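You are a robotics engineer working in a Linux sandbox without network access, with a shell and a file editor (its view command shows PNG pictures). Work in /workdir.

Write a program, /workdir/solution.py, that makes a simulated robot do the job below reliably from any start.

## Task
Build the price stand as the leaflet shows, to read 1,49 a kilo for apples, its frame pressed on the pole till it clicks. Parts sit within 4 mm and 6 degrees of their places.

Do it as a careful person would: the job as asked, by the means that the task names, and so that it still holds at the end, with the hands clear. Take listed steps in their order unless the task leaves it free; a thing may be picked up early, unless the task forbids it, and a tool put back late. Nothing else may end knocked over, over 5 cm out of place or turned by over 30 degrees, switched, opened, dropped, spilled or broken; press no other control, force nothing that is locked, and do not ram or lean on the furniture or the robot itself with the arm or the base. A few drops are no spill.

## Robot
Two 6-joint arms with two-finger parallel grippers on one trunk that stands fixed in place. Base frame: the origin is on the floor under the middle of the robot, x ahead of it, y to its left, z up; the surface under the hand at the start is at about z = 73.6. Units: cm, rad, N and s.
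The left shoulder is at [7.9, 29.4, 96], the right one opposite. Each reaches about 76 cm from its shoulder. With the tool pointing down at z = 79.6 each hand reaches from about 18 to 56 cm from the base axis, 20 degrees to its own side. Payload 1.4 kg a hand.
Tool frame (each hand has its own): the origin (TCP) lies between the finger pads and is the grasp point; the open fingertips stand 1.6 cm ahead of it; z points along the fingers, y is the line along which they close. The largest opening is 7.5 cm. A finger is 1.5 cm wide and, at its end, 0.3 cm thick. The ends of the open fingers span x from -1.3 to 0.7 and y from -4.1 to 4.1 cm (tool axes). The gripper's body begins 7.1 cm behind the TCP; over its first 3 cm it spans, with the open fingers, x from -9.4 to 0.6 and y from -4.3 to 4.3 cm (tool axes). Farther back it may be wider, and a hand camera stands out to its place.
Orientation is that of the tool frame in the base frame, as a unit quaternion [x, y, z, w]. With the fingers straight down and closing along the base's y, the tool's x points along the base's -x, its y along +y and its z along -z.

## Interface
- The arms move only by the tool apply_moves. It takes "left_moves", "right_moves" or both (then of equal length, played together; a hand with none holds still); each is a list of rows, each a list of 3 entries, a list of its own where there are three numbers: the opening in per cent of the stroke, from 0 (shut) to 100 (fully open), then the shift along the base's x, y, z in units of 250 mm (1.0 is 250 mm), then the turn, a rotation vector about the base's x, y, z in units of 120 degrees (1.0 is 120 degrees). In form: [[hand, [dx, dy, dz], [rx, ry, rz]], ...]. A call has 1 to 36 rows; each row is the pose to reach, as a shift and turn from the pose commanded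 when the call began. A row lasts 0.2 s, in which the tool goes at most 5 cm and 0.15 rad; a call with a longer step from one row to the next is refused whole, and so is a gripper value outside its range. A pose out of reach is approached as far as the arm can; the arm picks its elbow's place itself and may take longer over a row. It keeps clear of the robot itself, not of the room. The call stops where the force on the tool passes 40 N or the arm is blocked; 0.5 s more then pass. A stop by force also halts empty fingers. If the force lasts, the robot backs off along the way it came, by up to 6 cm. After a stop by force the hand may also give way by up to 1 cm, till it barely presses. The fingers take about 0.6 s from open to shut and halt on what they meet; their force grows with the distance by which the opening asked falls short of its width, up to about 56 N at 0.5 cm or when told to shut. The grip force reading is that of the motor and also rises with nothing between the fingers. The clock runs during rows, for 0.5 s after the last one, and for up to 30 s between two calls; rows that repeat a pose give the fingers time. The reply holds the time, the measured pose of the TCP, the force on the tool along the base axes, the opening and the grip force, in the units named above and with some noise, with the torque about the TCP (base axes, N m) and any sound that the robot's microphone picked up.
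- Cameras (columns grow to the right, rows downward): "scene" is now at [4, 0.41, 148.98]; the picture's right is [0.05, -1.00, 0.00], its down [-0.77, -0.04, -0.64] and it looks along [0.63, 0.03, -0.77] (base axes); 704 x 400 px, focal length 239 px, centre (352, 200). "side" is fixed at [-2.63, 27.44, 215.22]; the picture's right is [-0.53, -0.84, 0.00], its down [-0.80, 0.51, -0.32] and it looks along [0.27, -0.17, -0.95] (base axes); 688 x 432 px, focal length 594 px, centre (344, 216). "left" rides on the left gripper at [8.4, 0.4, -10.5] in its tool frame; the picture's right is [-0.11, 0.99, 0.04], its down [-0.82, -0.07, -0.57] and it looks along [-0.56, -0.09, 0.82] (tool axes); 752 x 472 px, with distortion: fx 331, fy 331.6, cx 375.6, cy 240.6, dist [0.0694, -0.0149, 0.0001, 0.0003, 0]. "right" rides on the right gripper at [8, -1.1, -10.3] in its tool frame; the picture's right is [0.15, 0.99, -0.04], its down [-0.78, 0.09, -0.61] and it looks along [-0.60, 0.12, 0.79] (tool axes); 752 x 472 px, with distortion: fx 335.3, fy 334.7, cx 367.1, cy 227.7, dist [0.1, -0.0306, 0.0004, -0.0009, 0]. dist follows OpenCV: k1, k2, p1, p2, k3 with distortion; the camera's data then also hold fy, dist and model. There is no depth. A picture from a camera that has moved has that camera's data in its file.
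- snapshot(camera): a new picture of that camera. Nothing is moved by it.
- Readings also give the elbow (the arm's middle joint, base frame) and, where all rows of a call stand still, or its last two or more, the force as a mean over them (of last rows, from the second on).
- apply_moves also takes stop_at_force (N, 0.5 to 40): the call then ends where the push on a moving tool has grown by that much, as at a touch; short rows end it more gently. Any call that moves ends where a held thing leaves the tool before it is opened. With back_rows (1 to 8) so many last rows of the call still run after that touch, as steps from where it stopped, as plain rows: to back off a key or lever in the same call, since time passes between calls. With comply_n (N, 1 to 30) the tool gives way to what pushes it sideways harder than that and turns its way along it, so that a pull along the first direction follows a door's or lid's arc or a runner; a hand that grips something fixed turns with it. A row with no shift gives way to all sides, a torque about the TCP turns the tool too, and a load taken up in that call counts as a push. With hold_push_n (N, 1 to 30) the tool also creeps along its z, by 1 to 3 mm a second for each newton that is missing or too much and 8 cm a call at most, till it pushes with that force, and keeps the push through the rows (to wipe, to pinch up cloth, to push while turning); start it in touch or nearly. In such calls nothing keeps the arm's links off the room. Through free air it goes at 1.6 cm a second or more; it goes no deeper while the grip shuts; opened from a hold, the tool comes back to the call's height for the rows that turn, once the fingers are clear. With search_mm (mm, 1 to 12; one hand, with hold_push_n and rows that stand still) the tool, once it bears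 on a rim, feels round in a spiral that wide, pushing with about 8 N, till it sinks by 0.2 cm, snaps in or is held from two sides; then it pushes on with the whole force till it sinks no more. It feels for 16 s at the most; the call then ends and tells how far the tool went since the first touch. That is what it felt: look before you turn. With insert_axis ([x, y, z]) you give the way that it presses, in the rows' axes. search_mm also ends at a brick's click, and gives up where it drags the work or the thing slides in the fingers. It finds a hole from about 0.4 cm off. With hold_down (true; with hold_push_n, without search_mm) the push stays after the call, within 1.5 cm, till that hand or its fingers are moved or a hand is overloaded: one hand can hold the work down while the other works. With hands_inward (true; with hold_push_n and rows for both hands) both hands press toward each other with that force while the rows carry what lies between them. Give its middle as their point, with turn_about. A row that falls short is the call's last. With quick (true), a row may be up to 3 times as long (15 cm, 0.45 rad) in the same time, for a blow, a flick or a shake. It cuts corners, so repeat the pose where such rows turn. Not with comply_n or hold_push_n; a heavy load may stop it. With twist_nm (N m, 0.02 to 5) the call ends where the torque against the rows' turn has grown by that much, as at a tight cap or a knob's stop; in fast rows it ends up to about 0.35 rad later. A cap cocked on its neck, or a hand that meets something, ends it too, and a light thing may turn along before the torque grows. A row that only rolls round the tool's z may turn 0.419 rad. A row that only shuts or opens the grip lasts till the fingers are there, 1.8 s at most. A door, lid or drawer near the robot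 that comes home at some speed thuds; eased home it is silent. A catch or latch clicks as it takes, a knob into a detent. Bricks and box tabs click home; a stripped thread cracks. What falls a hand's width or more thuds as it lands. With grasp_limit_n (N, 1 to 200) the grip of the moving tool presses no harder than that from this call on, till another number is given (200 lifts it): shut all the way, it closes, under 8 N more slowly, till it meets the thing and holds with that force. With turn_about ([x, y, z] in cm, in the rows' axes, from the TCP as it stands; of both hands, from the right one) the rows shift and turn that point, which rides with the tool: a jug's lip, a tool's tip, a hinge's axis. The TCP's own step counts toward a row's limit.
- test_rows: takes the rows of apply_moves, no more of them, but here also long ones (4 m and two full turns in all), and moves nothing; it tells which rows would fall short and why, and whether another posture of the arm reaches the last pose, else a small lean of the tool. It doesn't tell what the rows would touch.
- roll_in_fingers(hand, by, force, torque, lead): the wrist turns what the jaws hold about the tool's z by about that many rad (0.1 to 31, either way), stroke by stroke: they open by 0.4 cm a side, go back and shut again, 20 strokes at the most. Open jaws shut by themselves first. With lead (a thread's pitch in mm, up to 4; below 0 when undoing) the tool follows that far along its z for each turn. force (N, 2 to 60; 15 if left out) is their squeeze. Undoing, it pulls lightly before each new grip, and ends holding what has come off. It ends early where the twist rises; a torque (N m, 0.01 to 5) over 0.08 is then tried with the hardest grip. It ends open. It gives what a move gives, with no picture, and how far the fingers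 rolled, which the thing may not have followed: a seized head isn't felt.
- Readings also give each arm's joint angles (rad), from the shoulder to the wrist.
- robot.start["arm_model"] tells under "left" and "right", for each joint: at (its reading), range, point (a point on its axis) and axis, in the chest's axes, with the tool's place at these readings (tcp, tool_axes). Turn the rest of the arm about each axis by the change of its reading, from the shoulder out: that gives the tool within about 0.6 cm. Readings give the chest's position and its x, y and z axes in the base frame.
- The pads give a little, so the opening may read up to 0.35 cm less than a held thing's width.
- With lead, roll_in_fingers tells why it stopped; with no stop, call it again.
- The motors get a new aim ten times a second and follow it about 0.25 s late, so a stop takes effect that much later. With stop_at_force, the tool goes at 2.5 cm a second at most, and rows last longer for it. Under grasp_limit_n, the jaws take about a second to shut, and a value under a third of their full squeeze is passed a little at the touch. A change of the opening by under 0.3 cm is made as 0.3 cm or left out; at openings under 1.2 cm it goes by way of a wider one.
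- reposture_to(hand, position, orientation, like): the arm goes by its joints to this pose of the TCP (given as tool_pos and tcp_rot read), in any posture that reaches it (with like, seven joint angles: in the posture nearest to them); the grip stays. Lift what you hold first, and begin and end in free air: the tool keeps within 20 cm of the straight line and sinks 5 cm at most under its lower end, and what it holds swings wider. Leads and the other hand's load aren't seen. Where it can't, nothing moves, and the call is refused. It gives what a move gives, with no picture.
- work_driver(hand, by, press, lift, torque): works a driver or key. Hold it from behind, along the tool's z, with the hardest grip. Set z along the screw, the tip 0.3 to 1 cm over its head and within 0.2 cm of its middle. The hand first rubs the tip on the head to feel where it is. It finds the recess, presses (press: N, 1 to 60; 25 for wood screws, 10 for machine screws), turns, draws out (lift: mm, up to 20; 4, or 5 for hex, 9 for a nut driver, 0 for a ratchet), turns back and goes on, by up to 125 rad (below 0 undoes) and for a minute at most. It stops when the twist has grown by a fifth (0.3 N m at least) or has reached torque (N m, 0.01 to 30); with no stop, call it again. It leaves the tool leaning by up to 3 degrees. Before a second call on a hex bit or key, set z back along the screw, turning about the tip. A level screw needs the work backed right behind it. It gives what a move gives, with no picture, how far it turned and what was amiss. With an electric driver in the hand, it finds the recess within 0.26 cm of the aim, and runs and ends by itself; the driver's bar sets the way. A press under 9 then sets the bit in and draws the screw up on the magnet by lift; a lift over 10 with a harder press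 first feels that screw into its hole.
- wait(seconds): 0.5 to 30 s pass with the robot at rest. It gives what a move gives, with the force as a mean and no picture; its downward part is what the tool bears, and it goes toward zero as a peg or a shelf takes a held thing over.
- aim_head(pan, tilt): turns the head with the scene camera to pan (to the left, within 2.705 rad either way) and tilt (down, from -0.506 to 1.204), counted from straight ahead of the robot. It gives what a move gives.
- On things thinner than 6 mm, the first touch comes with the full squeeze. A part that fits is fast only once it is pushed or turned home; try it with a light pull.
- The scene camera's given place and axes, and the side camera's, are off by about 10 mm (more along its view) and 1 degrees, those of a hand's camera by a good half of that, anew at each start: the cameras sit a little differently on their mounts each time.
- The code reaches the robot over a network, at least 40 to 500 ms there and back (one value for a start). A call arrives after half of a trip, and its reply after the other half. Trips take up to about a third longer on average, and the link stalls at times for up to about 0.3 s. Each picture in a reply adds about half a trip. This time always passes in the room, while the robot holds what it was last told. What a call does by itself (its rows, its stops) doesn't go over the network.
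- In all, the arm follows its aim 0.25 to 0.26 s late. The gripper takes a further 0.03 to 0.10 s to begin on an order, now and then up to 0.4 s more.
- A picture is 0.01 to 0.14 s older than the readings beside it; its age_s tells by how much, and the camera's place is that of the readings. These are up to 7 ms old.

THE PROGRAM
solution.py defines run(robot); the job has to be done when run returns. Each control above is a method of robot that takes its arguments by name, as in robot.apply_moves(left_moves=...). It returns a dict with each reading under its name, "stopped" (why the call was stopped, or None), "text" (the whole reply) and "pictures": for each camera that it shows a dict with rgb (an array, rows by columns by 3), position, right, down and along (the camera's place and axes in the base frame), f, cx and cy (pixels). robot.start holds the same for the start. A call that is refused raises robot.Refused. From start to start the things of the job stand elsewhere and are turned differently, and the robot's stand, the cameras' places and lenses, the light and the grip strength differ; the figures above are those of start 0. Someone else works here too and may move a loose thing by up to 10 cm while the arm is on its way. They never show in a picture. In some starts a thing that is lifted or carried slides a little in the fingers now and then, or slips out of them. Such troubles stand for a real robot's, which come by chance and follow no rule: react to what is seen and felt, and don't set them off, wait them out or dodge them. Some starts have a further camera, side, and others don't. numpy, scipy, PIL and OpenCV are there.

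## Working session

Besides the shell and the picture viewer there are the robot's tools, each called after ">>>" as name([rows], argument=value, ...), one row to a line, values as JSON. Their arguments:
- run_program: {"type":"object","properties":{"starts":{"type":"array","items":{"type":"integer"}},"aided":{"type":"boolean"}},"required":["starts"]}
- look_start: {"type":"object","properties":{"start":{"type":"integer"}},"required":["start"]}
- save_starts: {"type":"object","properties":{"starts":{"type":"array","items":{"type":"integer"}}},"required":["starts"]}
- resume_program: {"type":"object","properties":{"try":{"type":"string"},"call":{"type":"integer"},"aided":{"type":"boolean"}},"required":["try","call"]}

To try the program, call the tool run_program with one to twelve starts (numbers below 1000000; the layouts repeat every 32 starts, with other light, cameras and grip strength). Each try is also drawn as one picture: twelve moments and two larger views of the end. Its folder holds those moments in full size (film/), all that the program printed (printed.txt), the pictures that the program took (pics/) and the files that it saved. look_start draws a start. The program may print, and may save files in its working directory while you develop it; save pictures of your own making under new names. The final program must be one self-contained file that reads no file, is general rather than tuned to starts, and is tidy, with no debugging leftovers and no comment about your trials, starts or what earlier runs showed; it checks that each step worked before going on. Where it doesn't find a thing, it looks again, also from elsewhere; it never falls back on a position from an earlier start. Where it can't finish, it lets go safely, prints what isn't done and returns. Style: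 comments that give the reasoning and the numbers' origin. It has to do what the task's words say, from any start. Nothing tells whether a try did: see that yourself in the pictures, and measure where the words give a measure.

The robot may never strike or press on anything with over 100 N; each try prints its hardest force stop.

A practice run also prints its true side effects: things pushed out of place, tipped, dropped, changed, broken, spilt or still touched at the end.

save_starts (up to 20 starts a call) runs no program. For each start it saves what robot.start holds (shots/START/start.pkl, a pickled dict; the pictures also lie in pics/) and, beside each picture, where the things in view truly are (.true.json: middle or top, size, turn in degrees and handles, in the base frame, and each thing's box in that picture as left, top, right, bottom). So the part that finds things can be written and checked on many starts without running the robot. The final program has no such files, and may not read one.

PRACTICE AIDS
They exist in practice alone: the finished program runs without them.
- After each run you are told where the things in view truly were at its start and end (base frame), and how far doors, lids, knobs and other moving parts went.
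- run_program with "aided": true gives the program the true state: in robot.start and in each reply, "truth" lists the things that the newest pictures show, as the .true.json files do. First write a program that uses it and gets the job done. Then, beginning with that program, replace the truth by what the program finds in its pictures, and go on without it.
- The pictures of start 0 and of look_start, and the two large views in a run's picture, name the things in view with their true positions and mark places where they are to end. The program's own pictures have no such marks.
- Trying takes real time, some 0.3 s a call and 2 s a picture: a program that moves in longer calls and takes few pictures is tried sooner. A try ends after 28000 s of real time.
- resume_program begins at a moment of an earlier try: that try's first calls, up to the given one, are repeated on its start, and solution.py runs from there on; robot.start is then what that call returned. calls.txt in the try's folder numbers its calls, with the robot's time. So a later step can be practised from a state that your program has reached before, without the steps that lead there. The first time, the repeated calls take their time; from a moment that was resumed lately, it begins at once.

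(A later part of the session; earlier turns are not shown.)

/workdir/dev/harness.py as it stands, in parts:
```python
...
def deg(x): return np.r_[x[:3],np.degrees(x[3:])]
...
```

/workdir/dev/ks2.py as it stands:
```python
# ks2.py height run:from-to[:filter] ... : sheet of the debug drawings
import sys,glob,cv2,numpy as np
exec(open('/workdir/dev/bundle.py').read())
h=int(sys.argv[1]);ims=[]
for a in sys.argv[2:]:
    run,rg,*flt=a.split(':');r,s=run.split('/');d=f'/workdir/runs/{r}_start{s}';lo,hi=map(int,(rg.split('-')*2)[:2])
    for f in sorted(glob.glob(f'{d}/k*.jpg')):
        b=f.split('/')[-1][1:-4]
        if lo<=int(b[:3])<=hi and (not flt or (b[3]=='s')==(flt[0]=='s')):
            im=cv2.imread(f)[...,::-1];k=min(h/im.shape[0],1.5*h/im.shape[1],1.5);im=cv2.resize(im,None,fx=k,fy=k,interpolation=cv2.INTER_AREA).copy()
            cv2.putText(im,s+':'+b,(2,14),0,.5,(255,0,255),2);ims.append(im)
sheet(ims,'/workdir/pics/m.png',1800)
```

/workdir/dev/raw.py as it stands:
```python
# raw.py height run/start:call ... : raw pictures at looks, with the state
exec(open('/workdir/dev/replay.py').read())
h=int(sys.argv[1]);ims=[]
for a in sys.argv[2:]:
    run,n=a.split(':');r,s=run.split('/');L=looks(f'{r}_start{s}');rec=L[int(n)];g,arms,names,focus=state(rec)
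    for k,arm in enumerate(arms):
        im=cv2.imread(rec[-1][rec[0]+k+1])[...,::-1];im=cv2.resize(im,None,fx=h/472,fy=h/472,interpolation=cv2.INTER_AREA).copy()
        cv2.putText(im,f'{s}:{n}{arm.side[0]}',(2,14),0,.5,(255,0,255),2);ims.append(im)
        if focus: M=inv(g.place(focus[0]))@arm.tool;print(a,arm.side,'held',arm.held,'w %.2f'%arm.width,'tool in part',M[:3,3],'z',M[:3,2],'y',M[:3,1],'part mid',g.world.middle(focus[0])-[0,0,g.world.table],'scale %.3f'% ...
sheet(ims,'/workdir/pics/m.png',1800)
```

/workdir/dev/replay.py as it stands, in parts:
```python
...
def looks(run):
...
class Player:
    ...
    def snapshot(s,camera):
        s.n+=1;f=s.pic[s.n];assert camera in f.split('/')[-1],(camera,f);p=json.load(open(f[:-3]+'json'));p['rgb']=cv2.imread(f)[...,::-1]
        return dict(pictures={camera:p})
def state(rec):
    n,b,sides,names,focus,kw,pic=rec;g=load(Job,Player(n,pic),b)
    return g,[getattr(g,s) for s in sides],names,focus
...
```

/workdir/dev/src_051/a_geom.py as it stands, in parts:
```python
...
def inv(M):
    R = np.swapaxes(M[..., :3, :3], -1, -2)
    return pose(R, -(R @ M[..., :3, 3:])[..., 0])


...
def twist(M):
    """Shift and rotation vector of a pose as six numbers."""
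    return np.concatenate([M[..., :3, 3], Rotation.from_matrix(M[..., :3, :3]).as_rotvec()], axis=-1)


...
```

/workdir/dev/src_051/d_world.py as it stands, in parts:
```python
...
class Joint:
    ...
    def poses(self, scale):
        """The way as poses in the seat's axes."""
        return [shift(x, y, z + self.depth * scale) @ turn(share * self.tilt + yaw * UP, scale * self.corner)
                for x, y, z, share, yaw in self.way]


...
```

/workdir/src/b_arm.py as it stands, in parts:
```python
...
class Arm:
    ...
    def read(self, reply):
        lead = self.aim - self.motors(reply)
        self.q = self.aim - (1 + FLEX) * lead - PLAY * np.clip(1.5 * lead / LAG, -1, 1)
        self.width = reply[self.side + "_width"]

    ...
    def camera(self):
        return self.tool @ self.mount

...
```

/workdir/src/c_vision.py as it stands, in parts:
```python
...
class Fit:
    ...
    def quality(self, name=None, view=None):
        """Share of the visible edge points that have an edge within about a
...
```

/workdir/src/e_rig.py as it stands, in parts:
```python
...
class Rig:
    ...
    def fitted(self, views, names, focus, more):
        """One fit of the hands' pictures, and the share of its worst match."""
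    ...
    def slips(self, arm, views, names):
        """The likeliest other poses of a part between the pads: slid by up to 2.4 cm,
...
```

View /workdir/runs/066_start542/film.png

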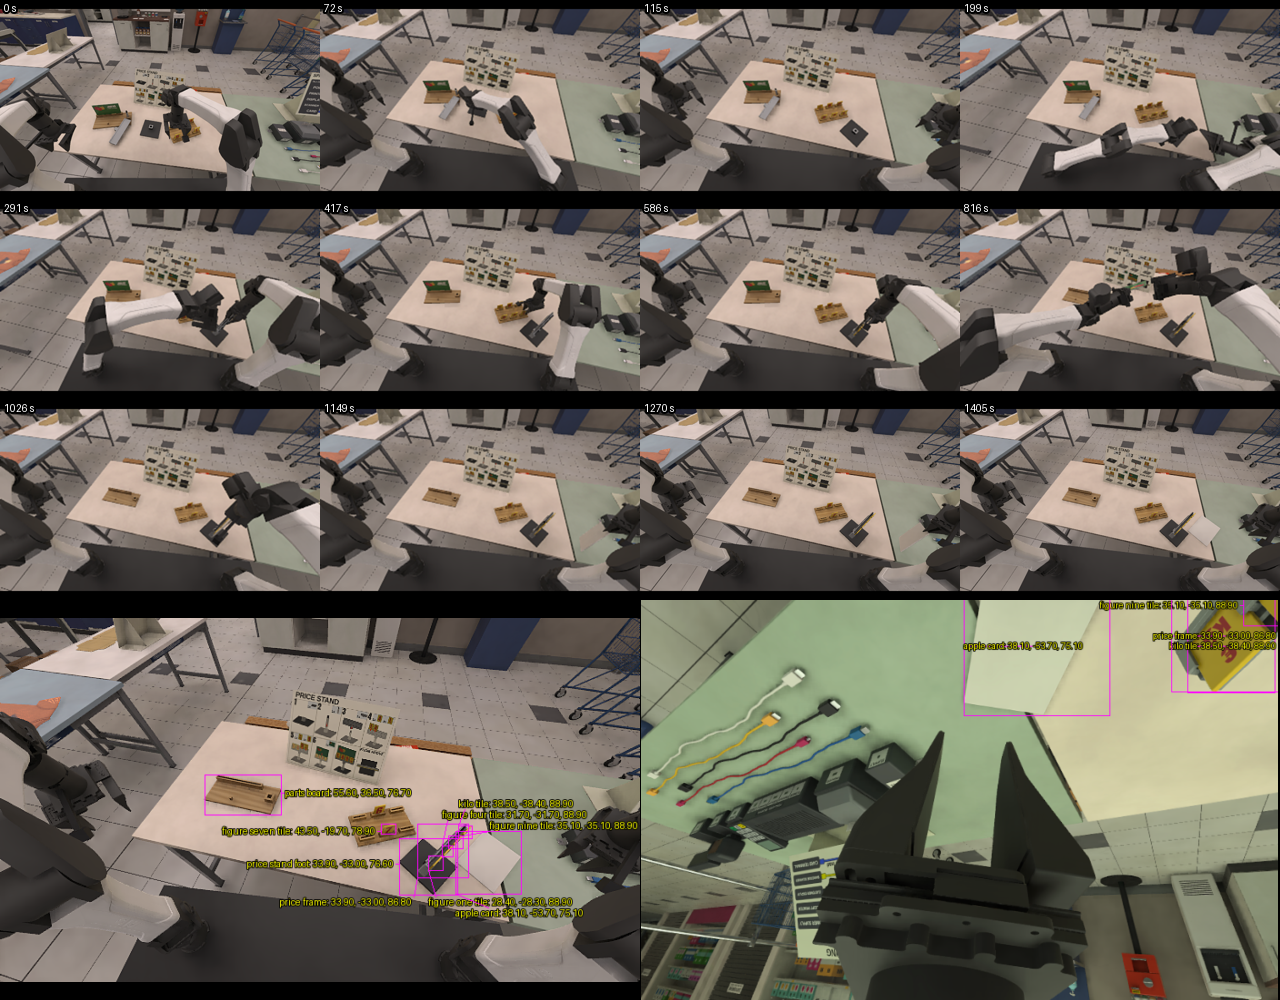

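```bash
cd /workdir && python3 dev/ks2.py 470 066/542:360 066/542:369 066/542:316; cat src/e_rig.py
```

```text
# ------------------------------------------------------- moving and looking
# How loosely a thing rests: standard deviations of three shifts and three turns.

ON_TABLE = (0.4, 0.4, 0.03, 0.003, 0.003, 0.03)
STANDING = (0.15, 0.15, 0.02, 0.04, 0.02, 0.04)
LYING = (0.4, 0.4, 0.4, 0.05, 0.05, 0.05)
# Between the pads, in the tool's axes: a part can only slide and turn along them.
GRIPPED = (0.3, 0.04, 0.3, 0.012, 0.06, 0.012)
HEAD_READING = vec(1, 1, 1.5, 0.02, 0.02, 0.02)
TABLE = 73.9    # the nominal height; the robot may stand 1 cm higher or lower
# Shares of matching edge points. A right fit gives 0.6 to 0.9, clutter about 0.2,
# and a fit that has slipped by one edge up to 0.45.
SURE, FOUND = 0.62, 0.48
# The finger's outline that faces the hand camera: x, thickness behind the pad, z.
FINGER_LINE = np.array([[0.92, 1.99, -5.08], [0.76, 0.62, -1.4], [0.55, 0.26, 1.53], [0.55, 0, 1.53],
                        [-0.53, 0, 1.57], [-1.8, 0, 0.15], [-4.14, 0, -3.5]])
HAND_CORNERS = np.transpose(grid([-9.4, 0.8], [-6.2, 6.2], [-10, -6.6]))
# Swung outward, the arms hide nothing of the table from the head.
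PARKED = {"left": vec(0.85, 0, 1.6, 1.2, 0, 0), "right": vec(-0.85, 0, 1.6, 1.2, 0, 0)}


class Rig:
    """Both arms, the cameras and what they have found out about the things."""

    def __init__(self, robot):
        self.robot = robot
        self.left, self.right = self.arms = Arm(robot, "left"), Arm(robot, "right")
        self.left.other, self.right.other = self.right, self.left
        self.rng = np.random.default_rng(0)
        self.world = World(1.0, TABLE)
        self.daring = 0     # how much of the spare in the arms' balls is given up
        self.head, self.head_error = None, np.eye(4)    # its camera as read, and the true one in those axes
        self.brink = vec(30, 0)     # the table's near edge; a cautious guess till it is seen

    def inland(self, points):
        """How far a set of points stays on the table, from its near edge."""
        return (points[..., 0] - self.brink[0] - self.brink[1] * points[..., 1]).min(-1)

    def holder(self, name):
        return next((arm for arm in self.arms if arm.held == name), None)

    def place(self, name):
        """A thing's pose; a held one goes with its hand."""
        for arm in self.arms:
            if arm.held:
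                self.world.move(arm.held, arm.tool @ arm.in_hand)
        return self.world.poses.get(name)

    def room(self, arm, q, width=None, without=(), alone=False):
        """The least gap round the arm at these joint angles, with what it holds
        or else with an empty hand of that width. `alone` leaves the other arm out."""
        self.place(None)
        if width is None:
            # A heavy part sways and sags, so it gets a millimetre more for each newton.
            load = self.world.balls(arm.held, arm.in_hand) + [0, 0, 0, 0.15 * arm.load] if arm.held else ()
            balls, without = arm.balls(q, max(arm.width, arm.opening), load), (arm.held, *without)
        else:
            balls = arm.balls(q, width)
        balls[..., :14, 3] -= self.daring
        gap = self.world.room(balls, without)
        gap = np.minimum(gap, gap_between(balls[..., :2, :], balls[..., 9:, :]) + 1)
        if not alone:
            other = arm.other
            gap = np.minimum(gap, arm_gap(balls, other.balls(other.q, other.width)))
        return gap

    def strain(self, arm, tools, widths, alone=True):
        """The cost of each tool pose: it grows as slack and room run out."""
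        q, slack = arm.joints(tools)
        cost, near = np.full(slack.shape, np.inf), slack > -0.3 * self.daring
        if near.any():
            room = self.room(arm, q[near], np.broadcast_to(widths, slack.shape)[near], alone=alone)
            cost[near] = np.where(room > 0.1, 2 / (0.5 + slack[near]) + 0.4 / np.maximum(room, 0.1), np.inf)
        return cost

    def go(self, arm, goal):
        """Takes an arm to these joint angles on a free way."""
        route = find_route(arm.q, goal, lambda q: self.room(arm, q), self.rng)
        if route is None:
            raise Trouble(f"no free way for the {arm.side} arm")
        arm.travel(route)

    def reach(self, arm, tool):
        """Takes a tool to a pose on a free way."""
        goal, slack = arm.joints(tool)
        if slack < -0.8:
            raise Trouble(f"the {arm.side} hand can't reach that far")
        self.go(arm, goal)

    def park(self, arm):
        if np.abs(arm.q - PARKED[arm.side]).max() > 0.2:
            self.go(arm, PARKED[arm.side])

    def hiders(self, arm, own):
        """The arm's parts as (shape, pose, margin), for its own camera or another."""
        fingers = [Solid(piece * [1, s, 1]) for piece in finger_corners(arm.width) for s in (1, -1)]
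        parts = [(finger, arm.tool, 0.07 if own else 0.25) for finger in fingers] + [(Solid(HAND_CORNERS), arm.tool, 0.2)]
        return parts if own else parts + [(Balls(arm.balls(arm.q, arm.width)[:16]), np.eye(4), 0.3)]

    def face(self, arm, points, merit, distances, without=(), busy=None):
        """Takes the hand's camera to where it sees the points, if it can. `merit`
        rates the directions from the points to the camera. The other arm is left
        room to go on to the joint angles `busy`."""
        middle, other = np.mean(points, axis=0), arm.other
        azimuth, elevation, distance = grid(np.arange(24) * np.pi / 12, rad([8, 20, 32, 45, 60, 75]), distances)
        eyes = shift(*middle) @ rz(azimuth) @ ry(-elevation) @ shift(distance, 0, 0) @ ry(-np.pi / 2)
        # The fingers fill one half of the picture, so aim 17 degrees off its middle.
        tools = eyes[:, None] @ rz(np.arange(12) * np.pi / 6) @ rx(-0.29) @ inv(arm.mount)
        q, slack = arm.joints(tools)
        self.place(None)
        hiders, score = self.hiders(other, False), np.full(slack.shape, -np.inf)
        for i in np.flatnonzero(slack.max(1) > 1):
            eye = eyes[i, :3, 3]
            score[i] = merit(unit(eye - middle)) - 2 * self.world.hidden(eye, points, without, hiders).mean() - 0.01 * distance[i]
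        x, y, z = np.moveaxis(apply(inv(tools @ arm.mount), points), -1, 0)
        score -= 2 * np.mean((abs(x) > z) | (y < -0.62 * z) | (y > 0.05 * z), axis=-1)    # out of the free half
        score = np.where(slack > 1, score - 0.05 * norm(q - arm.q, axis=-1), -np.inf).ravel()
        q = q.reshape(-1, 6)[np.argsort(-score)[:np.isfinite(score).sum()]]
        q = q[arm_gap(arm.balls(q, arm.width), other.balls(other.q if busy is None else busy, STROKE)) > 3]
        for goal in q[self.room(arm, q) > 3][:12:2] if len(q) else ():
            route = find_route(arm.q, goal, lambda q: self.room(arm, q), self.rng)
            if route:
                arm.travel(route)
                return True
        return False

    def calibrate(self, arm):
        """The camera's given place in the hand is about 0.5 cm off. Its own
        fingers show the true one, which is what grasping needs. Of two pictures
        with different backgrounds, the one that matches better is taken."""
        line, results = FINGER_LINE + [0, arm.width / 2, 0], []
        mounts = arm.given_mount @ shift(*grid(*[np.arange(-1.8, 1.81, 0.12)] * 2, np.arange(-3.2, 3.21, 0.16)))
        for view in (View(self.robot.start["pictures"][arm.side]), arm.snapshot()):
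            fit = Fit()
            fit.add_view("camera", view, arm.given_mount)
            fit.tie("base", "camera", (0.4, 0.4, 0.7, 0.01, 0.01, 0.01))
            fit.add_body("fingers", Outline([line, line * [1, -1, 1]]), np.eye(4), on="base")
            likeliest = np.argsort(-fit.rate("fingers", arm.given_mount @ inv(mounts)))[:40:4]
            best_of(fit, [{"camera": M} for M in mounts[likeliest]], (8, 4, 2))
            results.append((fit.quality()[0], fit.poses["camera"]))
        quality, arm.mount = max(results, key=lambda result: result[0])
        self.note("calibrated", [r[0] for r in results], twist(inv(results[0][1]) @ results[1][1]))
        if quality < SURE:      # one finger alone gives 0.5
            raise Trouble(f"the {arm.side} camera doesn't show its fingers")

    def scene(self, names, views, without=(), margin=0.3):
        """A fit of the cameras and the named things, tied as they rest. The other
        things only hide."""
        world, fit = self.world, Fit()
        self.place(None)
        fit.views = views
        if "scene" in views:
            fit.poses["scene"] = self.head @ self.head_error
            fit.tie("base", "scene", HEAD_READING, self.head)
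        for arm in self.arms:
            fit.poses[arm.side] = arm.camera
            fit.tie("base", arm.side, arm.doubt * READING, at=inv(arm.mount))
            for own, seen_by in ((True, arm), (False, arm.other)):
                for shape, M, spare in self.hiders(arm, own):
                    fit.add_block(shape, M, spare, arm.side, [seen_by.side])
        for name, M in world.poses.items():
            if name in names:
                fit.add_body(name, world.shape(name), M)
            elif name not in without:
                fit.add_block(world.shape(name), M, margin)
        for name in names:
            parent, sigma, seat = world.rests[name]
            arm = next((arm for arm in self.arms if arm.side == parent), None)
            if arm:
                fit.tie(parent, name, GRIPPED, inv(arm.mount) @ arm.squared(), at=inv(arm.in_hand))
            elif parent in names:
                fit.tie(parent, name, sigma, seat)
            else:
                fit.tie("base", name, sigma, world.level(world.poses[name]) if sigma is ON_TABLE else None)
        return fit

    def locate(self, fit, arms, more):
        """Finds the hands' cameras one after the other, by the resting things in
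        their own pictures. A held part is left out of the onlooker's picture till
        the end, where it tells that part's direction well but not its distance."""
        views, fit.views, bodies = fit.views, {}, dict(fit.bodies)
        marks = [name for name in bodies if not self.holder(name)]
        for name in set(bodies) - set(marks):
            fit.add_body(name, self.world.shape(name), fit.poses[name], views=[self.holder(name).side])

        def moved(changes):
            return [{n: change @ fit.poses[n] for n in (v, arm.held) if n in fit.poses} for change in changes]

        for arm in sorted(arms, key=lambda arm: bool(arm.held)):
            v, doubt = arm.side, arm.doubt + more
            fit.views[v] = views[v]
            if marks:
                found = [fit.poses[v]] + search(fit, v, marks, doubt, self.rng, int(2 + 5 * doubt))
                best_of(fit, moved(found @ inv(fit.poses[v])), (7, 4, 3), marks, v)
        fit.bodies = bodies
        if arm.held in bodies and len(arms) == 2 and doubt > 0.5:
            middle, eye = apply(fit.poses[arm.held], self.world.shape(arm.held).middle), fit.poses[arm.other.side]
            changes = [eye @ inv(M) for M in search(fit, arm.other.side, [arm.held], doubt, self.rng, 1 if marks else 16)]
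            changes += [shift(*spot - middle + depth * unit(spot - eye[:3, 3])) for depth in np.linspace(-1.8, 1.8, 7)
                        for spot in [middle] + [apply(change, middle) for change in changes[:1]]]
            best_of(fit, moved(changes), (6, 3), bodies)

    def fitted(self, views, names, focus, more):
        """One fit of the hands' pictures, and the share of its worst match."""
        fit = self.scene(names, views)
        self.locate(fit, [getattr(self, side) for side in views], more)
        fit.solve((5, 3, 2))
        for name in focus:
            best_of(fit, [{}] + [{name: M} for M in self.alternatives(fit, name, 3, 1 + more)], (3, 2), [name])
        # A part that shows few points, some of them faint, gets the benefit of the doubt.
        shares = [(share * count + 15 * SURE) / (count + 15) for share, count in map(fit.quality, focus) if count > 10]
        shares += [share for share, count in (fit.quality(view=v) for v in views) if count > 20]
        return float(min(shares, default=0)), fit

    def slips(self, arm, views, names):
        """The likeliest other poses of a part between the pads: slid by up to 2.4 cm,
        and turned by up to 52 degrees."""
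        fit, located = self.scene(names, views), self.fitted(views, [n for n in names if n != arm.held], (), 0.8)[1]
        fit.poses.update(located.poses)
        tool, found = fit.poses[arm.side] @ inv(arm.mount), []
        x, z, angles = grid(*[np.linspace(-2.4, 2.4, 33)] * 2, rad(range(-7, 8)))
        for angle in rad(range(-45, 46, 15)):
            fit.poses[arm.held], poses = tool @ ry(angle) @ arm.in_hand, shift(x, 0, z) @ ry(angle + angles) @ arm.in_hand
            rates = fit.rate(arm.held, tool @ poses)
            for _ in range(4):
                i = np.argmax(rates)
                found.append((rates[i], poses[i]))
                rates[np.hypot(x - x[i], z - z[i]) < 0.7] = 0
        return [M for _, M in sorted(found, key=lambda option: -option[0])[:6]]

    def look(self, arms, names, focus=()):
        """Fits new pictures from these hands and learns from them where the
        tools and the named things are. Those in focus may have slid a little.
        Each of them has to match, and so has each picture as a whole; if that
        isn't sure, the search is made again more widely. A wide part that still
        matches badly from both hands may have slipped between the pads. And from
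        afar, the lying frame looked much the same with its socket on the other side."""
        views, results = {arm.side: arm.snapshot() for arm in arms}, []
        held, in_hand = arms[0].held, arms[0].in_hand
        for more in (0, 0.8):
            results.append(self.fitted(views, names, focus, more))
            if results[-1][0] > SURE:
                break
        if held in ("frame", "card") and len(arms) == 2 and all(fit.quality(held)[0] < SURE for _, fit in results):
            for arms[0].in_hand in self.slips(arms[0], views, names):
                share, fit = self.fitted(views, names, focus, 0.4)
                # An unlikely pose has to match better.
                results.append((min(share, fit.quality(held)[0]) - (SURE - FOUND), fit))
            arms[0].in_hand = in_hand
        if "frame" in focus and self.world.rests["frame"][1] is LYING and arms[0].doubt > 0.6:
            before = self.world.poses["frame"]
            self.world.move("frame", before @ turn([0, np.pi, 0], 4.7 * self.world.scale * UP))
            share, fit = self.fitted(views, names, focus, 0.4)
            results.append((share - 0.05, fit))
            self.world.move("frame", before)
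        share, fit = max(results, key=lambda result: result[0])
        self.last, self.shares = fit, [round(float(r[0]), 2) for r in results]
        if share < FOUND:
            raise Trouble(f"the {' and the '.join(focus or names)} can't be seen where expected")
        for arm in self.arms:
            arm.seen_at(fit.poses[arm.side], arm in arms and (len(arms) == 2 or names != [arm.held]))
            if arm.held in names:
                arm.in_hand = inv(arm.tool) @ fit.poses[arm.held]
        self.world.update({name: fit.poses[name] for name in names})
        return share

    def sees(self, arms, names, focus=()):
        """A look that tells how well it matched, and 0 if it didn't."""
        try:
            return self.look(arms, names, focus)
        except Trouble:
            return 0

    def alternatives(self, fit, name, count, spread=1):
        """Other likely poses of a thing within the play of its rest. Thin parts
        have pairs of close edges, between which a local fit can slip."""
        _, _, _, weight = next(tie for tie in fit.ties if tie[1] == name)
        steps = self.rng.normal(size=(1500, 6)) * self.rng.uniform(0.3, 2.5 * spread, (1500, 1)) @ np.linalg.inv(weight).T
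        poses = fit.poses[name] @ pose(Rotation.from_rotvec(steps[:, 3:]).as_matrix(), steps[:, :3])
        corners = self.world.balls(name)[:, :3]
        chosen = [fit.poses[name]]
        for M in poses[np.argsort(-fit.rate(name, poses))[:60]]:
            if len(chosen) <= count and norm(apply(np.array(chosen), corners) - apply(M, corners), axis=2).max(1).min() > 0.3:
                chosen.append(M)
        return chosen[1:]
```

View /workdir/pics/m.png

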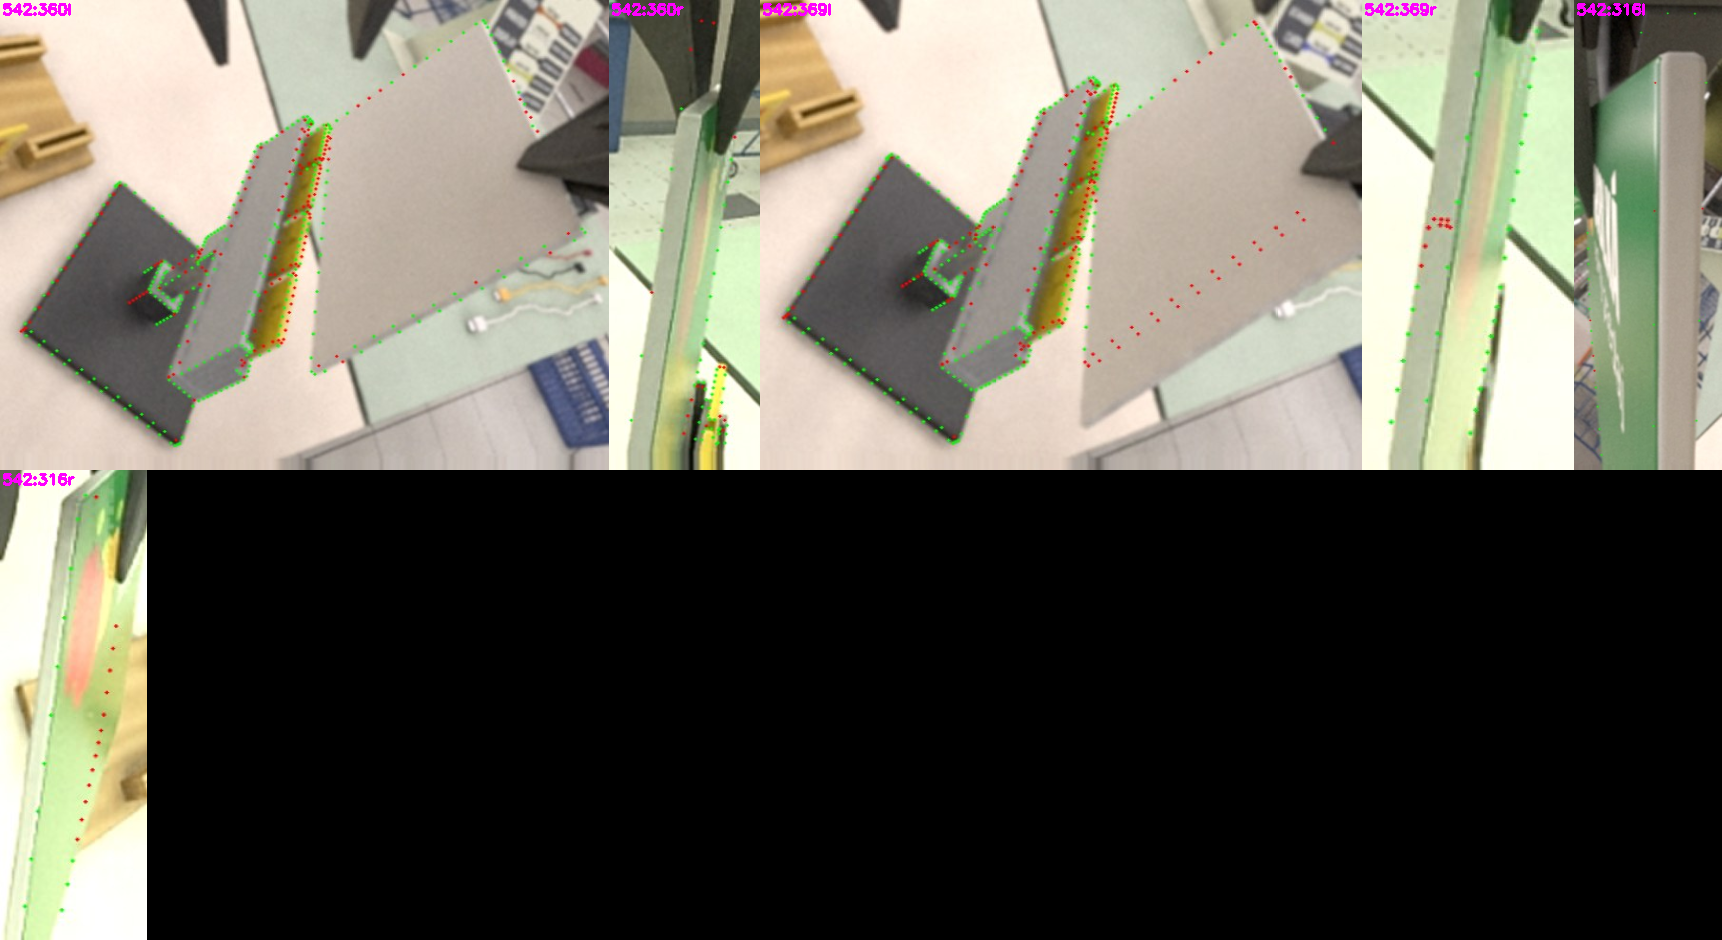

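```bash
cd /workdir && cat dev/replay.py; sed -n '/^class Fit/,$p' src/c_vision.py
```

```text
# offline replay of recorded looks
import glob,json,pickle,sys,time,os
for _f in sorted(glob.glob('/workdir/src/*.py')): exec(compile(open(_f).read(),_f,'exec'))
exec(open('/workdir/dev/harness.py').read());Rig.look=_look
def looks(run):
    d=glob.glob(f'/workdir/runs/{run}*')[0];out={};fh=open(d+'/looks.pkl','rb')
    files=sorted((f for f in glob.glob(d+'/pics/*.png') if not f.split('/')[-1].startswith('000_')),key=lambda f:int(f.split('/')[-1].split('_')[0]))
    calls=[int(l.split()[0]) for l in open(d+'/calls.txt') if 'snapshot' in l];pic=dict(zip(calls[::-1],files[::-1]))
    while True:
        try: r=pickle.load(fh)
        except EOFError: break
        out[r[0]+len(r[2])]=(*r,pic)
    return out
class Player:
    Refused=Exception;start={}
    def __init__(s,n,pic): s.n=n;s.pic=pic
    def snapshot(s,camera):
        s.n+=1;f=s.pic[s.n];assert camera in f.split('/')[-1],(camera,f);p=json.load(open(f[:-3]+'json'));p['rgb']=cv2.imread(f)[...,::-1]
        return dict(pictures={camera:p})
def state(rec):
    n,b,sides,names,focus,kw,pic=rec;g=load(Job,Player(n,pic),b)
    return g,[getattr(g,s) for s in sides],names,focus
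def again(rec):
    g,arms,names,focus=state(rec)
    try: g.look(arms,names,focus,**rec[5])
    except Trouble as e: print('TROUBLE',e)
    return g
class Fit:
    """Least squares over the poses of cameras and things. Edges seen in the
    pictures and soft ties between poses (what the readings say) pull on them."""

    def __init__(self):
        self.poses = {"base": np.eye(4)}
        self.views, self.bodies, self.ties, self.blocks = {}, {}, [], []
        self.found = {}

    def add_view(self, name, view, M):
        self.views[name], self.poses[name] = view, M

    def add_body(self, name, shape, M, on=None, views=None):
        """A thing to look for. With `on` it rides rigidly on that other pose."""
        self.bodies[name] = (shape, on or name, inv(self.poses[on]) @ M if on else np.eye(4), views)
        if not on:
            self.poses[name] = M

    def add_block(self, shape, M, margin, on="base", views=None):
        """A thing that only hides others."""
        self.blocks.append((shape, on, inv(self.poses[on]) @ M, margin, views))

    def tie(self, a, b, sigma, relative=None, at=None):
        """Holds b near its pose relative to a: sigma is three lengths and three
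        angles, in b's axes or in those of the pose `at` that rides on b."""
        relative = inv(self.poses[a]) @ self.poses[b] if relative is None else relative
        weight = np.diag(1 / np.asarray(sigma, float))
        self.ties.append((a, b, inv(relative), weight if at is None else weight @ adjoint(inv(at))))

    def place(self, name):
        if name in self.bodies:
            return self.poses[self.bodies[name][1]] @ self.bodies[name][2]
        return self.poses[name]

    def visible(self, v, name, M=None):
        """Edge points of a body in a view: in its carrier's and the camera's
        axes, pixels, normals, weights and numbers."""
        view, camera = self.views[v], self.poses[v]
        shape, _, offset, _ = self.bodies[name]
        M = self.place(name) if M is None else M
        points, tangents, weight, index = shape.edges(apply(inv(M), camera[:3, 3]))
        seen = inv(camera) @ M
        local = apply(seen, points)
        pixels = view.project(local)
        step = view.project(local + 0.05 * tangents @ seen[:3, :3].T) - pixels
        length = norm(step, axis=1)
        # An edge that points almost at the camera has no direction in the picture.
        keep = view.usable(pixels) & (local[:, 2] > 2) & (length * local[:, 2] > 0.0125 * view.focal[0])
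        others = [(b[0], self.place(n), 0.04) for n, b in self.bodies.items()
                  if n != name and (b[3] is None or v in b[3])]
        others += [(b[0], self.poses[b[1]] @ b[2], b[3]) for b in self.blocks if b[4] is None or v in b[4]]
        for other, at, margin in others:
            i = np.flatnonzero(keep)
            into = inv(at)
            keep[i] = ~other.hides(apply(into, camera[:3, 3]), apply(into @ M, points[i]), margin)
        normals = np.c_[-step[:, 1], step[:, 0]] / np.maximum(length, 1e-9)[:, None]
        return [x[keep] for x in (apply(offset, points), local, pixels, normals, weight, index)]

    def rate(self, name, poses):
        """How well a body's edges match at each of many poses that show it from
        much the same side as its present one."""
        shape, _, offset, views = self.bodies[name]
        hits, total = np.zeros(len(poses)), 8
        for v in views or self.views:
            points, _, _, _, weight, index = self.visible(v, name)
            every = len(points) // 120 + 1
            points, weight, index = apply(inv(offset), points[::every]), weight[::every], index[::every]
            hits += self.views[v].support(inv(self.poses[v]) @ poses, points, shape.tangents[index]) @ weight
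            total += weight.sum()
        return hits / total

    def match(self, reach):
        """Pairs each visible edge point with the likeliest edge on its normal."""
        self.found = {}
        for v, view in self.views.items():
            for name, (_, _, _, views) in self.bodies.items():
                if views is not None and v not in views:
                    continue
                points, local, pixels, normals, weight, index = self.visible(v, name)
                if not len(points):
                    continue
                steps, s = view.profile(pixels, normals, reach)
                peak = (s[:, 1:-1] >= s[:, :-2]) & (s[:, 1:-1] > s[:, 2:]) & (s[:, 1:-1] > 0.4 * EDGE)
                good = s[:, 1:-1] / (s[:, 1:-1] + 2 * EDGE)
                k = np.argmax(peak * good * np.exp(-(steps[1:-1] / reach) ** 2), axis=1)
                i = np.arange(len(k))
                a, b, c = s[i, k], s[i, k + 1], s[i, k + 2]
                offset = steps[k + 1] + np.clip((a - c) / np.minimum(a - 2 * b + c, -1e-9), -1, 1) / 4
                strength = peak[i, k] * b ** 2 / (b ** 2 + EDGE ** 2)
                self.found[v, name] = dict(points=points, normals=normals, weight=weight, index=index,
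                                           target=pixels + offset[:, None] * normals,
                                           strength=strength, miss=-offset, near=np.maximum(13 / local[:, 2], 1))

    def solve(self, reaches=(6, 4, 3, 2, 2)):
        names = [n for n in self.poses if n != "base"]
        slot = {n: slice(6 * i, 6 * i + 6) for i, n in enumerate(names)}
        for reach in reaches:
            self.match(reach)
            for soft in (reach / 2, reach / 3, reach / 4):
                H, g = 1e-6 * np.eye(6 * len(names)), np.zeros(6 * len(names))
                for residual, jacobians in self.terms(soft):
                    jacobians = [(slot[n], J) for n, J in jacobians if n in slot]
                    for i, Ji in jacobians:
                        g[i] += Ji.T @ residual
                        for j, Jj in jacobians:
                            H[i, j] += Ji.T @ Jj
                step = -np.linalg.solve(H, g)
                for n in names:
                    self.poses[n] = self.poses[n] @ untwist(step[slot[n]])
        return self

    def terms(self, soft):
        for a, b, back, weight in self.ties:
            relative = inv(self.poses[a]) @ self.poses[b]
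            yield weight @ twist(back @ relative), [(b, weight), (a, -weight @ adjoint(inv(relative)))]
        for (v, name), m in self.found.items():
            view, carrier = self.views[v], self.bodies[name][1]
            seen = inv(self.poses[v]) @ self.poses[carrier]
            local = apply(seen, m["points"])
            m["miss"] = np.sum((view.project(local) - m["target"]) * m["normals"], axis=1)
            # Neighbouring points err alike, so each counts as if 1 px uncertain.
            w = np.sqrt(m["weight"] * m["strength"]) / (1 + (m["miss"] / (1.5 * soft)) ** 2)
            z = np.maximum(local[:, 2:], 0.5)
            d = m["normals"] * view.focal / z
            d = np.c_[d, -np.sum(d * local[:, :2], axis=1) / z[:, 0]] * w[:, None]
            e = d @ seen[:3, :3]
            yield w * m["miss"], [(v, -np.c_[d, np.cross(local, d)]),
                                  (carrier, np.c_[e, np.cross(m["points"], e)])]

    def quality(self, name=None, view=None):
        """Share of the visible edge points that have an edge within about a
        pixel or, from close by, 0.4 mm; and their weighted number."""
        ms = [m for (v, n), m in self.found.items() if name in (None, n) and view in (None, v)]
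        total = sum(m["weight"].sum() for m in ms)
        hits = sum(np.sum(m["weight"] * m["strength"] * np.exp(-(m["miss"] / m["near"]) ** 2)) for m in ms)
        return hits / max(total, 8), total


def search(fit, v, names, doubt, rng, best):
    """Coarse search for the camera's true pose. It is swung at random round what
    it sees, each such try is slid across the picture, and the slide becomes a turn.
    The better tries are then jiggled, ever less, into their best match."""
    view, camera, hits = fit.views[v], fit.poses[v], []
    seen = [fit.visible(v, n) for n in names]
    local, normals, weight = (np.concatenate([s[k] for s in seen]) for k in (1, 3, 4))
    tangents = np.vstack([fit.bodies[n][0].tangents[s[5]] @ (inv(fit.place(n)) @ camera)[:3, :3] for n, s in zip(names, seen)])
    if len(local) < 8:
        return []
    every, reach = len(local) // 150 + 1, int(10 + 40 * doubt)
    local, normals, tangents, weight = local[::every], normals[::every], tangents[::every], weight[::every]
    k = np.round(np.arctan2(normals[:, 1], normals[:, 0]) * 12 / np.pi).astype(int) % 12
    maps, slides, middle = view.edge_maps(5), np.arange(-reach, reach + 1, 2), local.mean(0)
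    penalty = 0.05 * (slides[:, None] ** 2 + slides ** 2) / reach ** 2
    for size in np.linspace(0, 1.3, int(20 + 80 * doubt)) ** 0.5:
        x = size * doubt * rng.normal(size=4)
        change = turn(0.04 * x[:3], middle) @ shift(*0.7 * x[3] * unit(middle))
        pixels = view.project(apply(change, local))
        # A turn of the camera moves the picture's rim farther than its middle.
        gain = 1 + view.rays(pixels)[:, :2] ** 2
        x = np.clip(pixels[:, :1] + gain[:, :1] * slides + 0.5, 0, view.width - 1).astype(int)
        y = np.clip(pixels[:, 1:] + gain[:, 1:] * slides + 0.5, 0, view.height - 1).astype(int)
        score = np.tensordot(weight / weight.sum(), maps[k[:, None, None], y[:, :, None], x[:, None, :]], 1) - penalty
        i, j = np.unravel_index(score.argmax(), score.shape)
        hits.append((score[i, j], penalty[i, j], turn([-slides[i] / view.focal[1], slides[j] / view.focal[0], 0]) @ change))
    _, penalties, changes = map(np.array, zip(*sorted(hits, key=lambda hit: -hit[0])[:8 + 2 * best]))
    for size in (1, 0.8, 0.6, 0.4, 0.3):
        x = rng.normal(size=(len(changes), 150, 6)) * np.linspace(0, size, 150)[:, None] * (0.15, 0.15, 0.4, 0.02, 0.02, 0.02)
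        tries = changes[:, None] @ pose(p=middle + x[..., :3]) @ rx(x[..., 3]) @ ry(x[..., 4]) @ rz(x[..., 5]) @ shift(*-middle)
        scores = view.support(tries, local, tangents) @ weight / weight.sum()
        changes = tries[range(len(tries)), scores.argmax(1)]
    return list(camera @ inv(changes[np.argsort(penalties - scores.max(1))[:best]]))


def best_of(fit, starts, reaches=(6, 4, 3, 2), names=(None,), view=None):
    """Solves the fit from several sets of first guesses and keeps the best: each
    named thing counts alike, with the matches that it has beyond chance."""
    origin, results = dict(fit.poses), []
    for guess in starts:
        fit.poses = {**origin, **guess}
        fit.solve(reaches)
        strain = sum(r @ r for (r, _), _ in zip(fit.terms(1), fit.ties))
        results.append(([fit.quality(n, view) for n in names], strain, fit.poses))
    qualities, strains, poses = zip(*results)
    share, count = np.transpose(qualities)
    matches = (share - 0.3) * count / (count.max(1, keepdims=True) + 8)
    fit.poses = poses[np.argmax(matches.mean(0) - 0.003 * np.array(strains))]
    return fit.solve((2, 2))
```

```bash
cd /workdir && sed -n '226,310p' src/g_hands.py; sed -n 1,22p src/h_job.py
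```

```text
                q = self.meeting(arm, name, inv(arm.in_hand), arm.width, grasps, theirs)
                if q is not None:
                    break
            else:
                raise Trouble(f"the {name} can't change hands")
            self.go(arm, q)
            self.look([arm], [name], [name])
            arm = self.take(name, grasps, choose)
        self.park(arm.other)
        return arm

    def take(self, name, grasps, choose):
        """Grasps a part by sight and gets it clear of what held it. The grasp is
        chosen anew after the first look, which shows what the arm can truly reach."""
        marks, giver = self.world.company(name), self.holder(name)
        if marks == [name] and not giver and name not in WEIGHT:    # too small to show alone where the camera is
            marks += [n for plate in PLATES for n in self.world.family(plate)]
        for _ in range(4):
            arm, i = choose()
            grasp, eyes = grasps.lean[i] @ grasps.tool[i], [arm, giver] if giver else [arm]
            arm.opening, far, near = grasps.opening[i], grasp @ grasps.back()[i], grasp @ grasps.back(3.5)[i]
            distance, angle = apart(arm.tool, self.place(name) @ far)
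            if distance < 3 and angle < 0.25 and arm.doubt < 0.25:
                break
            if not giver:
                self.park(arm.other)
            self.reach(arm, self.place(name) @ far)
            self.look(eyes, marks, [name])
        arm.line(self.place(name) @ far, self.place(name) @ near)
        self.look(eyes, marks, [name])
        arm.settle(self.place(name) @ near, 2 * SNUG)
        low = grasps.low[i] and not giver       # then the hand is aimed from 1 cm over the ground
        arm.line(shift(0, 0, low) @ self.place(name) @ grasp, step=0.7)
        self.look(eyes, marks, [name])
        arm.settle(shift(0, 0, low) @ self.place(name) @ grasp, SNUG)
        part, way_up = self.place(name) @ grasps.lean[i], grasps.lifts(self.place(name))[i]
        if low:
            arm.trace([self.place(name) @ grasp], 0.3)
            arm.press(3)
        arm.grip(0)
        if not max(grasps.width[i] - 0.55, 0.03) < arm.width < grasps.width[i] + 0.35:
            arm.grip(grasps.opening[i])
            raise Trouble(f"the fingers didn't close on the {name} as they should")
        if name == "card" and "board" in marks:
            self.world.move("board", self.world.level(part @ inv(self.place(name)) @ self.place("board")))
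        arm.held, arm.grasp, arm.in_hand = name, grasps.tool[i], inv(arm.tool) @ part
        arm.in_hand, arm.heard, arm.firm, arm.setbacks = arm.squared(), "", arm.width, 0
        self.world.rests[name], arm.load = (arm.side, GRIPPED, None), WEIGHT.get(name, 0) * self.world.scale ** 3
        if giver:
            self.release(giver, 2.5)
            self.look([arm], [name], [name])
        else:
            self.lift(arm, marks, way_up)
        return arm

    def lift(self, arm, marks, way):
        """Lifts a grasped part. If it doesn't come up alone, it is set down again.
        A plate's weight holds the soft arm back by 1.3 to 2 cm, its own friction
        seldom by over 0.8."""
        name, before = arm.held, arm.tool
        others = [n for n in marks if n != name]
        arm.trace([shift(*way) @ before], 0.6)
        short = way[2] - (arm.tool - before)[2, 3]
        share = self.sees([arm], [name] + others, [name]) or len(others) and self.sees([arm], others)
        if short > 1.5 or share < (SURE if short > 0.8 else FOUND):
            arm.trace([before], 0.6)
            self.world.settle(name, self.place(name))
            self.release(arm, 2)
            raise Trouble(f"the {name} didn't come up as it should")
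        if kind_of(name) == "tile" and lying(self.place(name)):     # only now is its top plain to see
            self.figure({arm.side: arm.view}, arm.side, name)
            change = inv(arm.tool @ arm.in_hand) @ self.world.poses[name]
            arm.in_hand, arm.grasp = arm.in_hand @ change, inv(change) @ arm.grasp

    def release(self, arm, by):
        """Opens the fingers by so much and draws the hand back."""
        arm.load = 0
        arm.grip(0)     # takes the strain off the joints first, or the hand would jump
        arm.held = None
        arm.grip(arm.width + by)
        arm.line(arm.tool @ BACK, step=0.8)


# ------------------------------------------------------------------- the job

SEATED = (0.03, 0.03, 0.03, 0.02, 0.02, 0.025)
ENTERED = (0.04, 0.04, 0.6, 0.02, 0.02, 0.025)
ROUND = np.array([(1, 0, 0), (0, 1, 0), (-1, 0, 0), (0, -1, 0), (1, 0, 0), (0, 0, 0)])


class Job(Hands):
    """The leaflet's steps."""

    def seats(self, name):
        """A part's seats on its parent. The pole and the foot are square, so only
        the frame decides which way the stand faces."""
        seats = self.world.at(*JOINTS[name].seat) @ QUARTERS
        if name == "frame":
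            return seats[[np.argmin(apart(self.world.poses["pole"] @ seats, self.station)[1])]]
        return seats if name == "pole" else seats[:1]

    def effort(self, station):
        """The cost of the whole job with the stand at a station, by a dry run."""
```

```bash
cd /workdir && cat > /tmp/s1.py <<'E'
exec(open('/workdir/dev/replay.py').read())
L=looks('066_start542')
for n in map(int,sys.argv[1:]):
    g,arms,names,focus=state(L[n]);views={a.side:a.snapshot() for a in arms};a=arms[0];h=a.in_hand
    print(n,'grasp',inv(h)[:3,3],a.grasp[:3,3])
    for M in g.slips(a,views,names):
        a.in_hand=M;s,f=g.fitted(views,names,focus,0.4)
        got=inv(f.poses[a.side]@inv(a.mount))@f.poses['card']
        print('  ',deg(twist(M@inv(h))),'->',deg(twist(got@inv(h))),'%.2f'%s,[round(f.quality('card',v)[0],2) for v in views],'frame %.2f'%f.quality('frame')[0],[round(f.quality(view=v)[0],2) for v in views],deg(twist(inv(a.camera@inv(a.mount))@f.poses[a.side]@inv(a.mount))))
E
(python3 /tmp/s1.py 360 378 > /tmp/1.txt 2>&1 & python3 /tmp/s1.py 369 387 > /tmp/2.txt 2>&1; wait); cat /tmp/1.txt /tmp/2.txt | sed -E 's/np.float64//g; s/ +/ /g'; python3 dev/raw.py 400 066/542:329 066/542:330 066/542:339 066/542:340
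```

```text
360 grasp [-8.43 0.03 10.47] [-8.16 0. 10.57]
 [ 1.05 0. -2.4 -0. 6. 0. ] -> [ 1.13 0.02 -2.39 -0.21 5.27 1.13] 0.51 [(0.66), (0.43)] frame 0.64 [(0.72), (0.57)] [ 0.12 -0.07 0. -0.12 -0.36 -0.06]
 [ 1.95 0. -1.35 -0. 8. 0. ] -> [ 2.47 0.02 -1.12 -0.12 8.88 1.02] 0.60 [(0.67), (0.62)] frame 0.63 [(0.7), (0.6)] [ 1.11 0.01 0.68 0.04 -3.65 -0.01]
 [ 2.1 0. -2.25 -0. 2. 0. ] -> [ 1.96 -0.01 -2.14 -0.2 4.96 0.93] 0.46 [(0.57), (0.37)] frame 0.64 [(0.69), (0.56)] [ 0.13 0. 0.28 0.14 -0.44 -0.06]
 [ 1.05 0. -2.1 -0. 8. 0. ] -> [ 1.43 0.04 -1.96 -0.03 7.73 0.94] 0.48 [(0.67), (0.38)] frame 0.63 [(0.7), (0.56)] [ 0.75 -0.06 0.47 -0.13 -2.55 0. ]
 [-2.4 0. -1.2 -0. 2. 0. ] -> [-2.42 0.06 -1.18 0.01 2.73 0.25] 0.36 [(0.46), (0.24)] frame 0.63 [(0.65), (0.55)] [-0.06 -0.08 -0.35 -0.17 0.26 0.25]
 [ 1.2 0. 2.4 -0. 8. 0. ] -> [ 1.27 0.01 2.52 -0.4 7.07 0.66] 0.42 [(0.76), (0.24)] frame 0.62 [(0.78), (0.54)] [ 0.29 -0.28 -0.06 -0.73 -0.94 0.94]
378 grasp [-8.43 0.03 10.47] [-8.16 0. 10.57]
 [ 1.8 0. 2.4 -0. 3. 0. ] -> [ 1.81 -0.03 2.46 0.1 5.26 0.44] 0.50 [(0.82), (0.33)] frame 0.62 [(0.67), (0.58)] [-0.03 -0.14 0.01 0.72 0.15 0.58]
 [ -0. 0. -2.4 0. -40. -0. ] -> [ -0.03 0.01 -2.39 -1.01 -37.98 1.43] 0.35 [(0.4), (0.22)] frame 0.59 [(0.43), (0.56)] [ 0.09 0.81 -0.15 1.76 -0.61 2.54]
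 [ 0.15 0. -1.35 0. -45. -0. ] -> [ 0.18 0.03 -1.4 -1.26 -45.02 1.02] 0.33 [(0.38), (0.21)] frame 0.57 [(0.42), (0.56)] [ 0.26 1. -0.08 2.34 -1.02 1.74]
 [ -2.4 0. -2.1 0. -40. -0. ] -> [ -2.56 0.04 -2.21 0.24 -41.02 0.73] 0.41 [(0.36), (0.39)] frame 0.61 [(0.41), (0.6)] [-0.29 0.76 -0.45 2.34 0.58 -1. ]
 [ 2.25 0. 1.8 -0. 4. 0. ] -> [ 2.09 -0.06 1.98 0.1 4.83 0.29] 0.46 [(0.7), (0.33)] frame 0.61 [(0.56), (0.58)] [-0.05 0.06 0.13 1.26 0.5 0.13]
 [ -0. 0. -2.4 0. -37. -0. ] -> [ -0.05 0.01 -2.53 -0.9 -38.78 1.33] 0.39 [(0.43), (0.29)] frame 0.62 [(0.43), (0.58)] [ 0.07 0.51 -0.59 1.42 -0.28 -0.06]
369 grasp [-8.43 0.03 10.47] [-8.16 0. 10.57]
 [ 1.8 0. 2.25 -0. 5. 0. ] -> [ 1.56 -0.02 2.3 -0.26 4.19 0.65] 0.40 [(0.79), (0.2)] frame 0.62 [(0.73), (0.58)] [-0.05 0.81 -0.33 2.16 0.85 0.97]
 [ 1.2 0. 2.4 -0. 8. 0. ] -> [ 1.21 -0. 2.35 -0.09 7.94 0.57] 0.55 [(0.86), (0.4)] frame 0.63 [(0.66), (0.61)] [ 0.36 -0.12 -0.56 1.03 0.32 3.88]
 [ 2.4 0. 1.8 -0. 4. 0. ] -> [ 2.5 -0.03 1.65 -0.09 4.5 0.43] 0.49 [(0.59), (0.58)] frame 0.60 [(0.49), (0.63)] [ 0.84 -0.34 -0.93 -0.73 0.7 0.48]
 [ 1.8 0. 1.8 -0. 8. 0. ] -> [ 1.61 -0.04 1.95 -0.14 7.42 0.49] 0.57 [(0.91), (0.42)] frame 0.63 [(0.7), (0.61)] [ 0.09 -0.04 -0.24 1.5 0.63 3.93]
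 [ 1.05 0. 2.4 -0. 7. 0. ] -> [ 1.13 0.01 2.52 -0.09 6.92 0.63] 0.51 [(0.85), (0.33)] frame 0.63 [(0.67), (0.6)] [ 0.23 -0.04 0.26 0.79 -1.2 0.43]
 [ 2.4 0. 1.05 -0. 7. 0. ] -> [2.96 0.1 0.56 0.11 7.5 1.46] 0.65 [(0.75), (0.66)] frame 0.68 [(0.78), (0.65)] [ 0.51 -0.08 -0.74 -0.33 -2.14 0.16]
387 grasp [-8.43 0.03 10.47] [-8.16 0. 10.57]
 [ -2.4 0. -2.25 0. -38. -0. ] -> [ -2.61 0.04 -2.27 0.55 -38.1 0.89] 0.25 [(0.33), (0.33)] frame 0.49 [(0.25), (0.56)] [-0.2 0.37 -0.32 -0.55 -0.16 0.27]
 [ 1.05 0. 2.4 -0. 8. 0. ] -> [1.07 0.01 2.44 0.37 6.06 0.79] 0.46 [(0.71), (0.32)] frame 0.66 [(0.75), (0.57)] [ 0.23 0.12 0.05 -0. -0.76 0.07]
 [ -2.4 0. -2.4 0. -37. -0. ] -> [ -2.48 0.04 -2.54 0.28 -38.9 0.86] 0.39 [(0.23), (0.36)] frame 0.56 [(0.39), (0.56)] [-0.22 0.9 -0.35 2.31 0.06 -0.75]
 [ -2.4 0. -0.75 0. -43. -0. ] -> [ -2.5 0.01 -0.79 0.01 -44.54 1.16] 0.33 [(0.53), (0.14)] frame 0.56 [(0.4), (0.54)] [-0.03 0.83 0.04 2.07 -0.64 -0.2 ]
 [ -2.25 0. -1.5 0. -41. -0. ] -> [ -2.43 0.03 -1.63 0.19 -42.53 0.77] 0.36 [(0.46), (0.22)] frame 0.56 [(0.41), (0.55)] [-0.21 0.91 -0.46 2.34 0.14 -0.69]
 [ -1.65 0. -2.4 0. -37. -0. ] -> [ -1.63 0.03 -2.59 -0.69 -38.75 1.17] 0.35 [(0.3), (0.34)] frame 0.51 [(0.35), (0.57)] [-0.17 0.78 -0.6 1.06 -0.24 -0.67]Traceback (most recent call last):
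  File "/workdir/dev/raw.py", line 5, in <module>
    run,n=a.split(':');r,s=run.split('/');L=looks(f'{r}_start{s}');rec=L[int(n)];g,arms,names,focus=state(rec)
                                                                       ~^^^^^^^^
KeyError: 329
```

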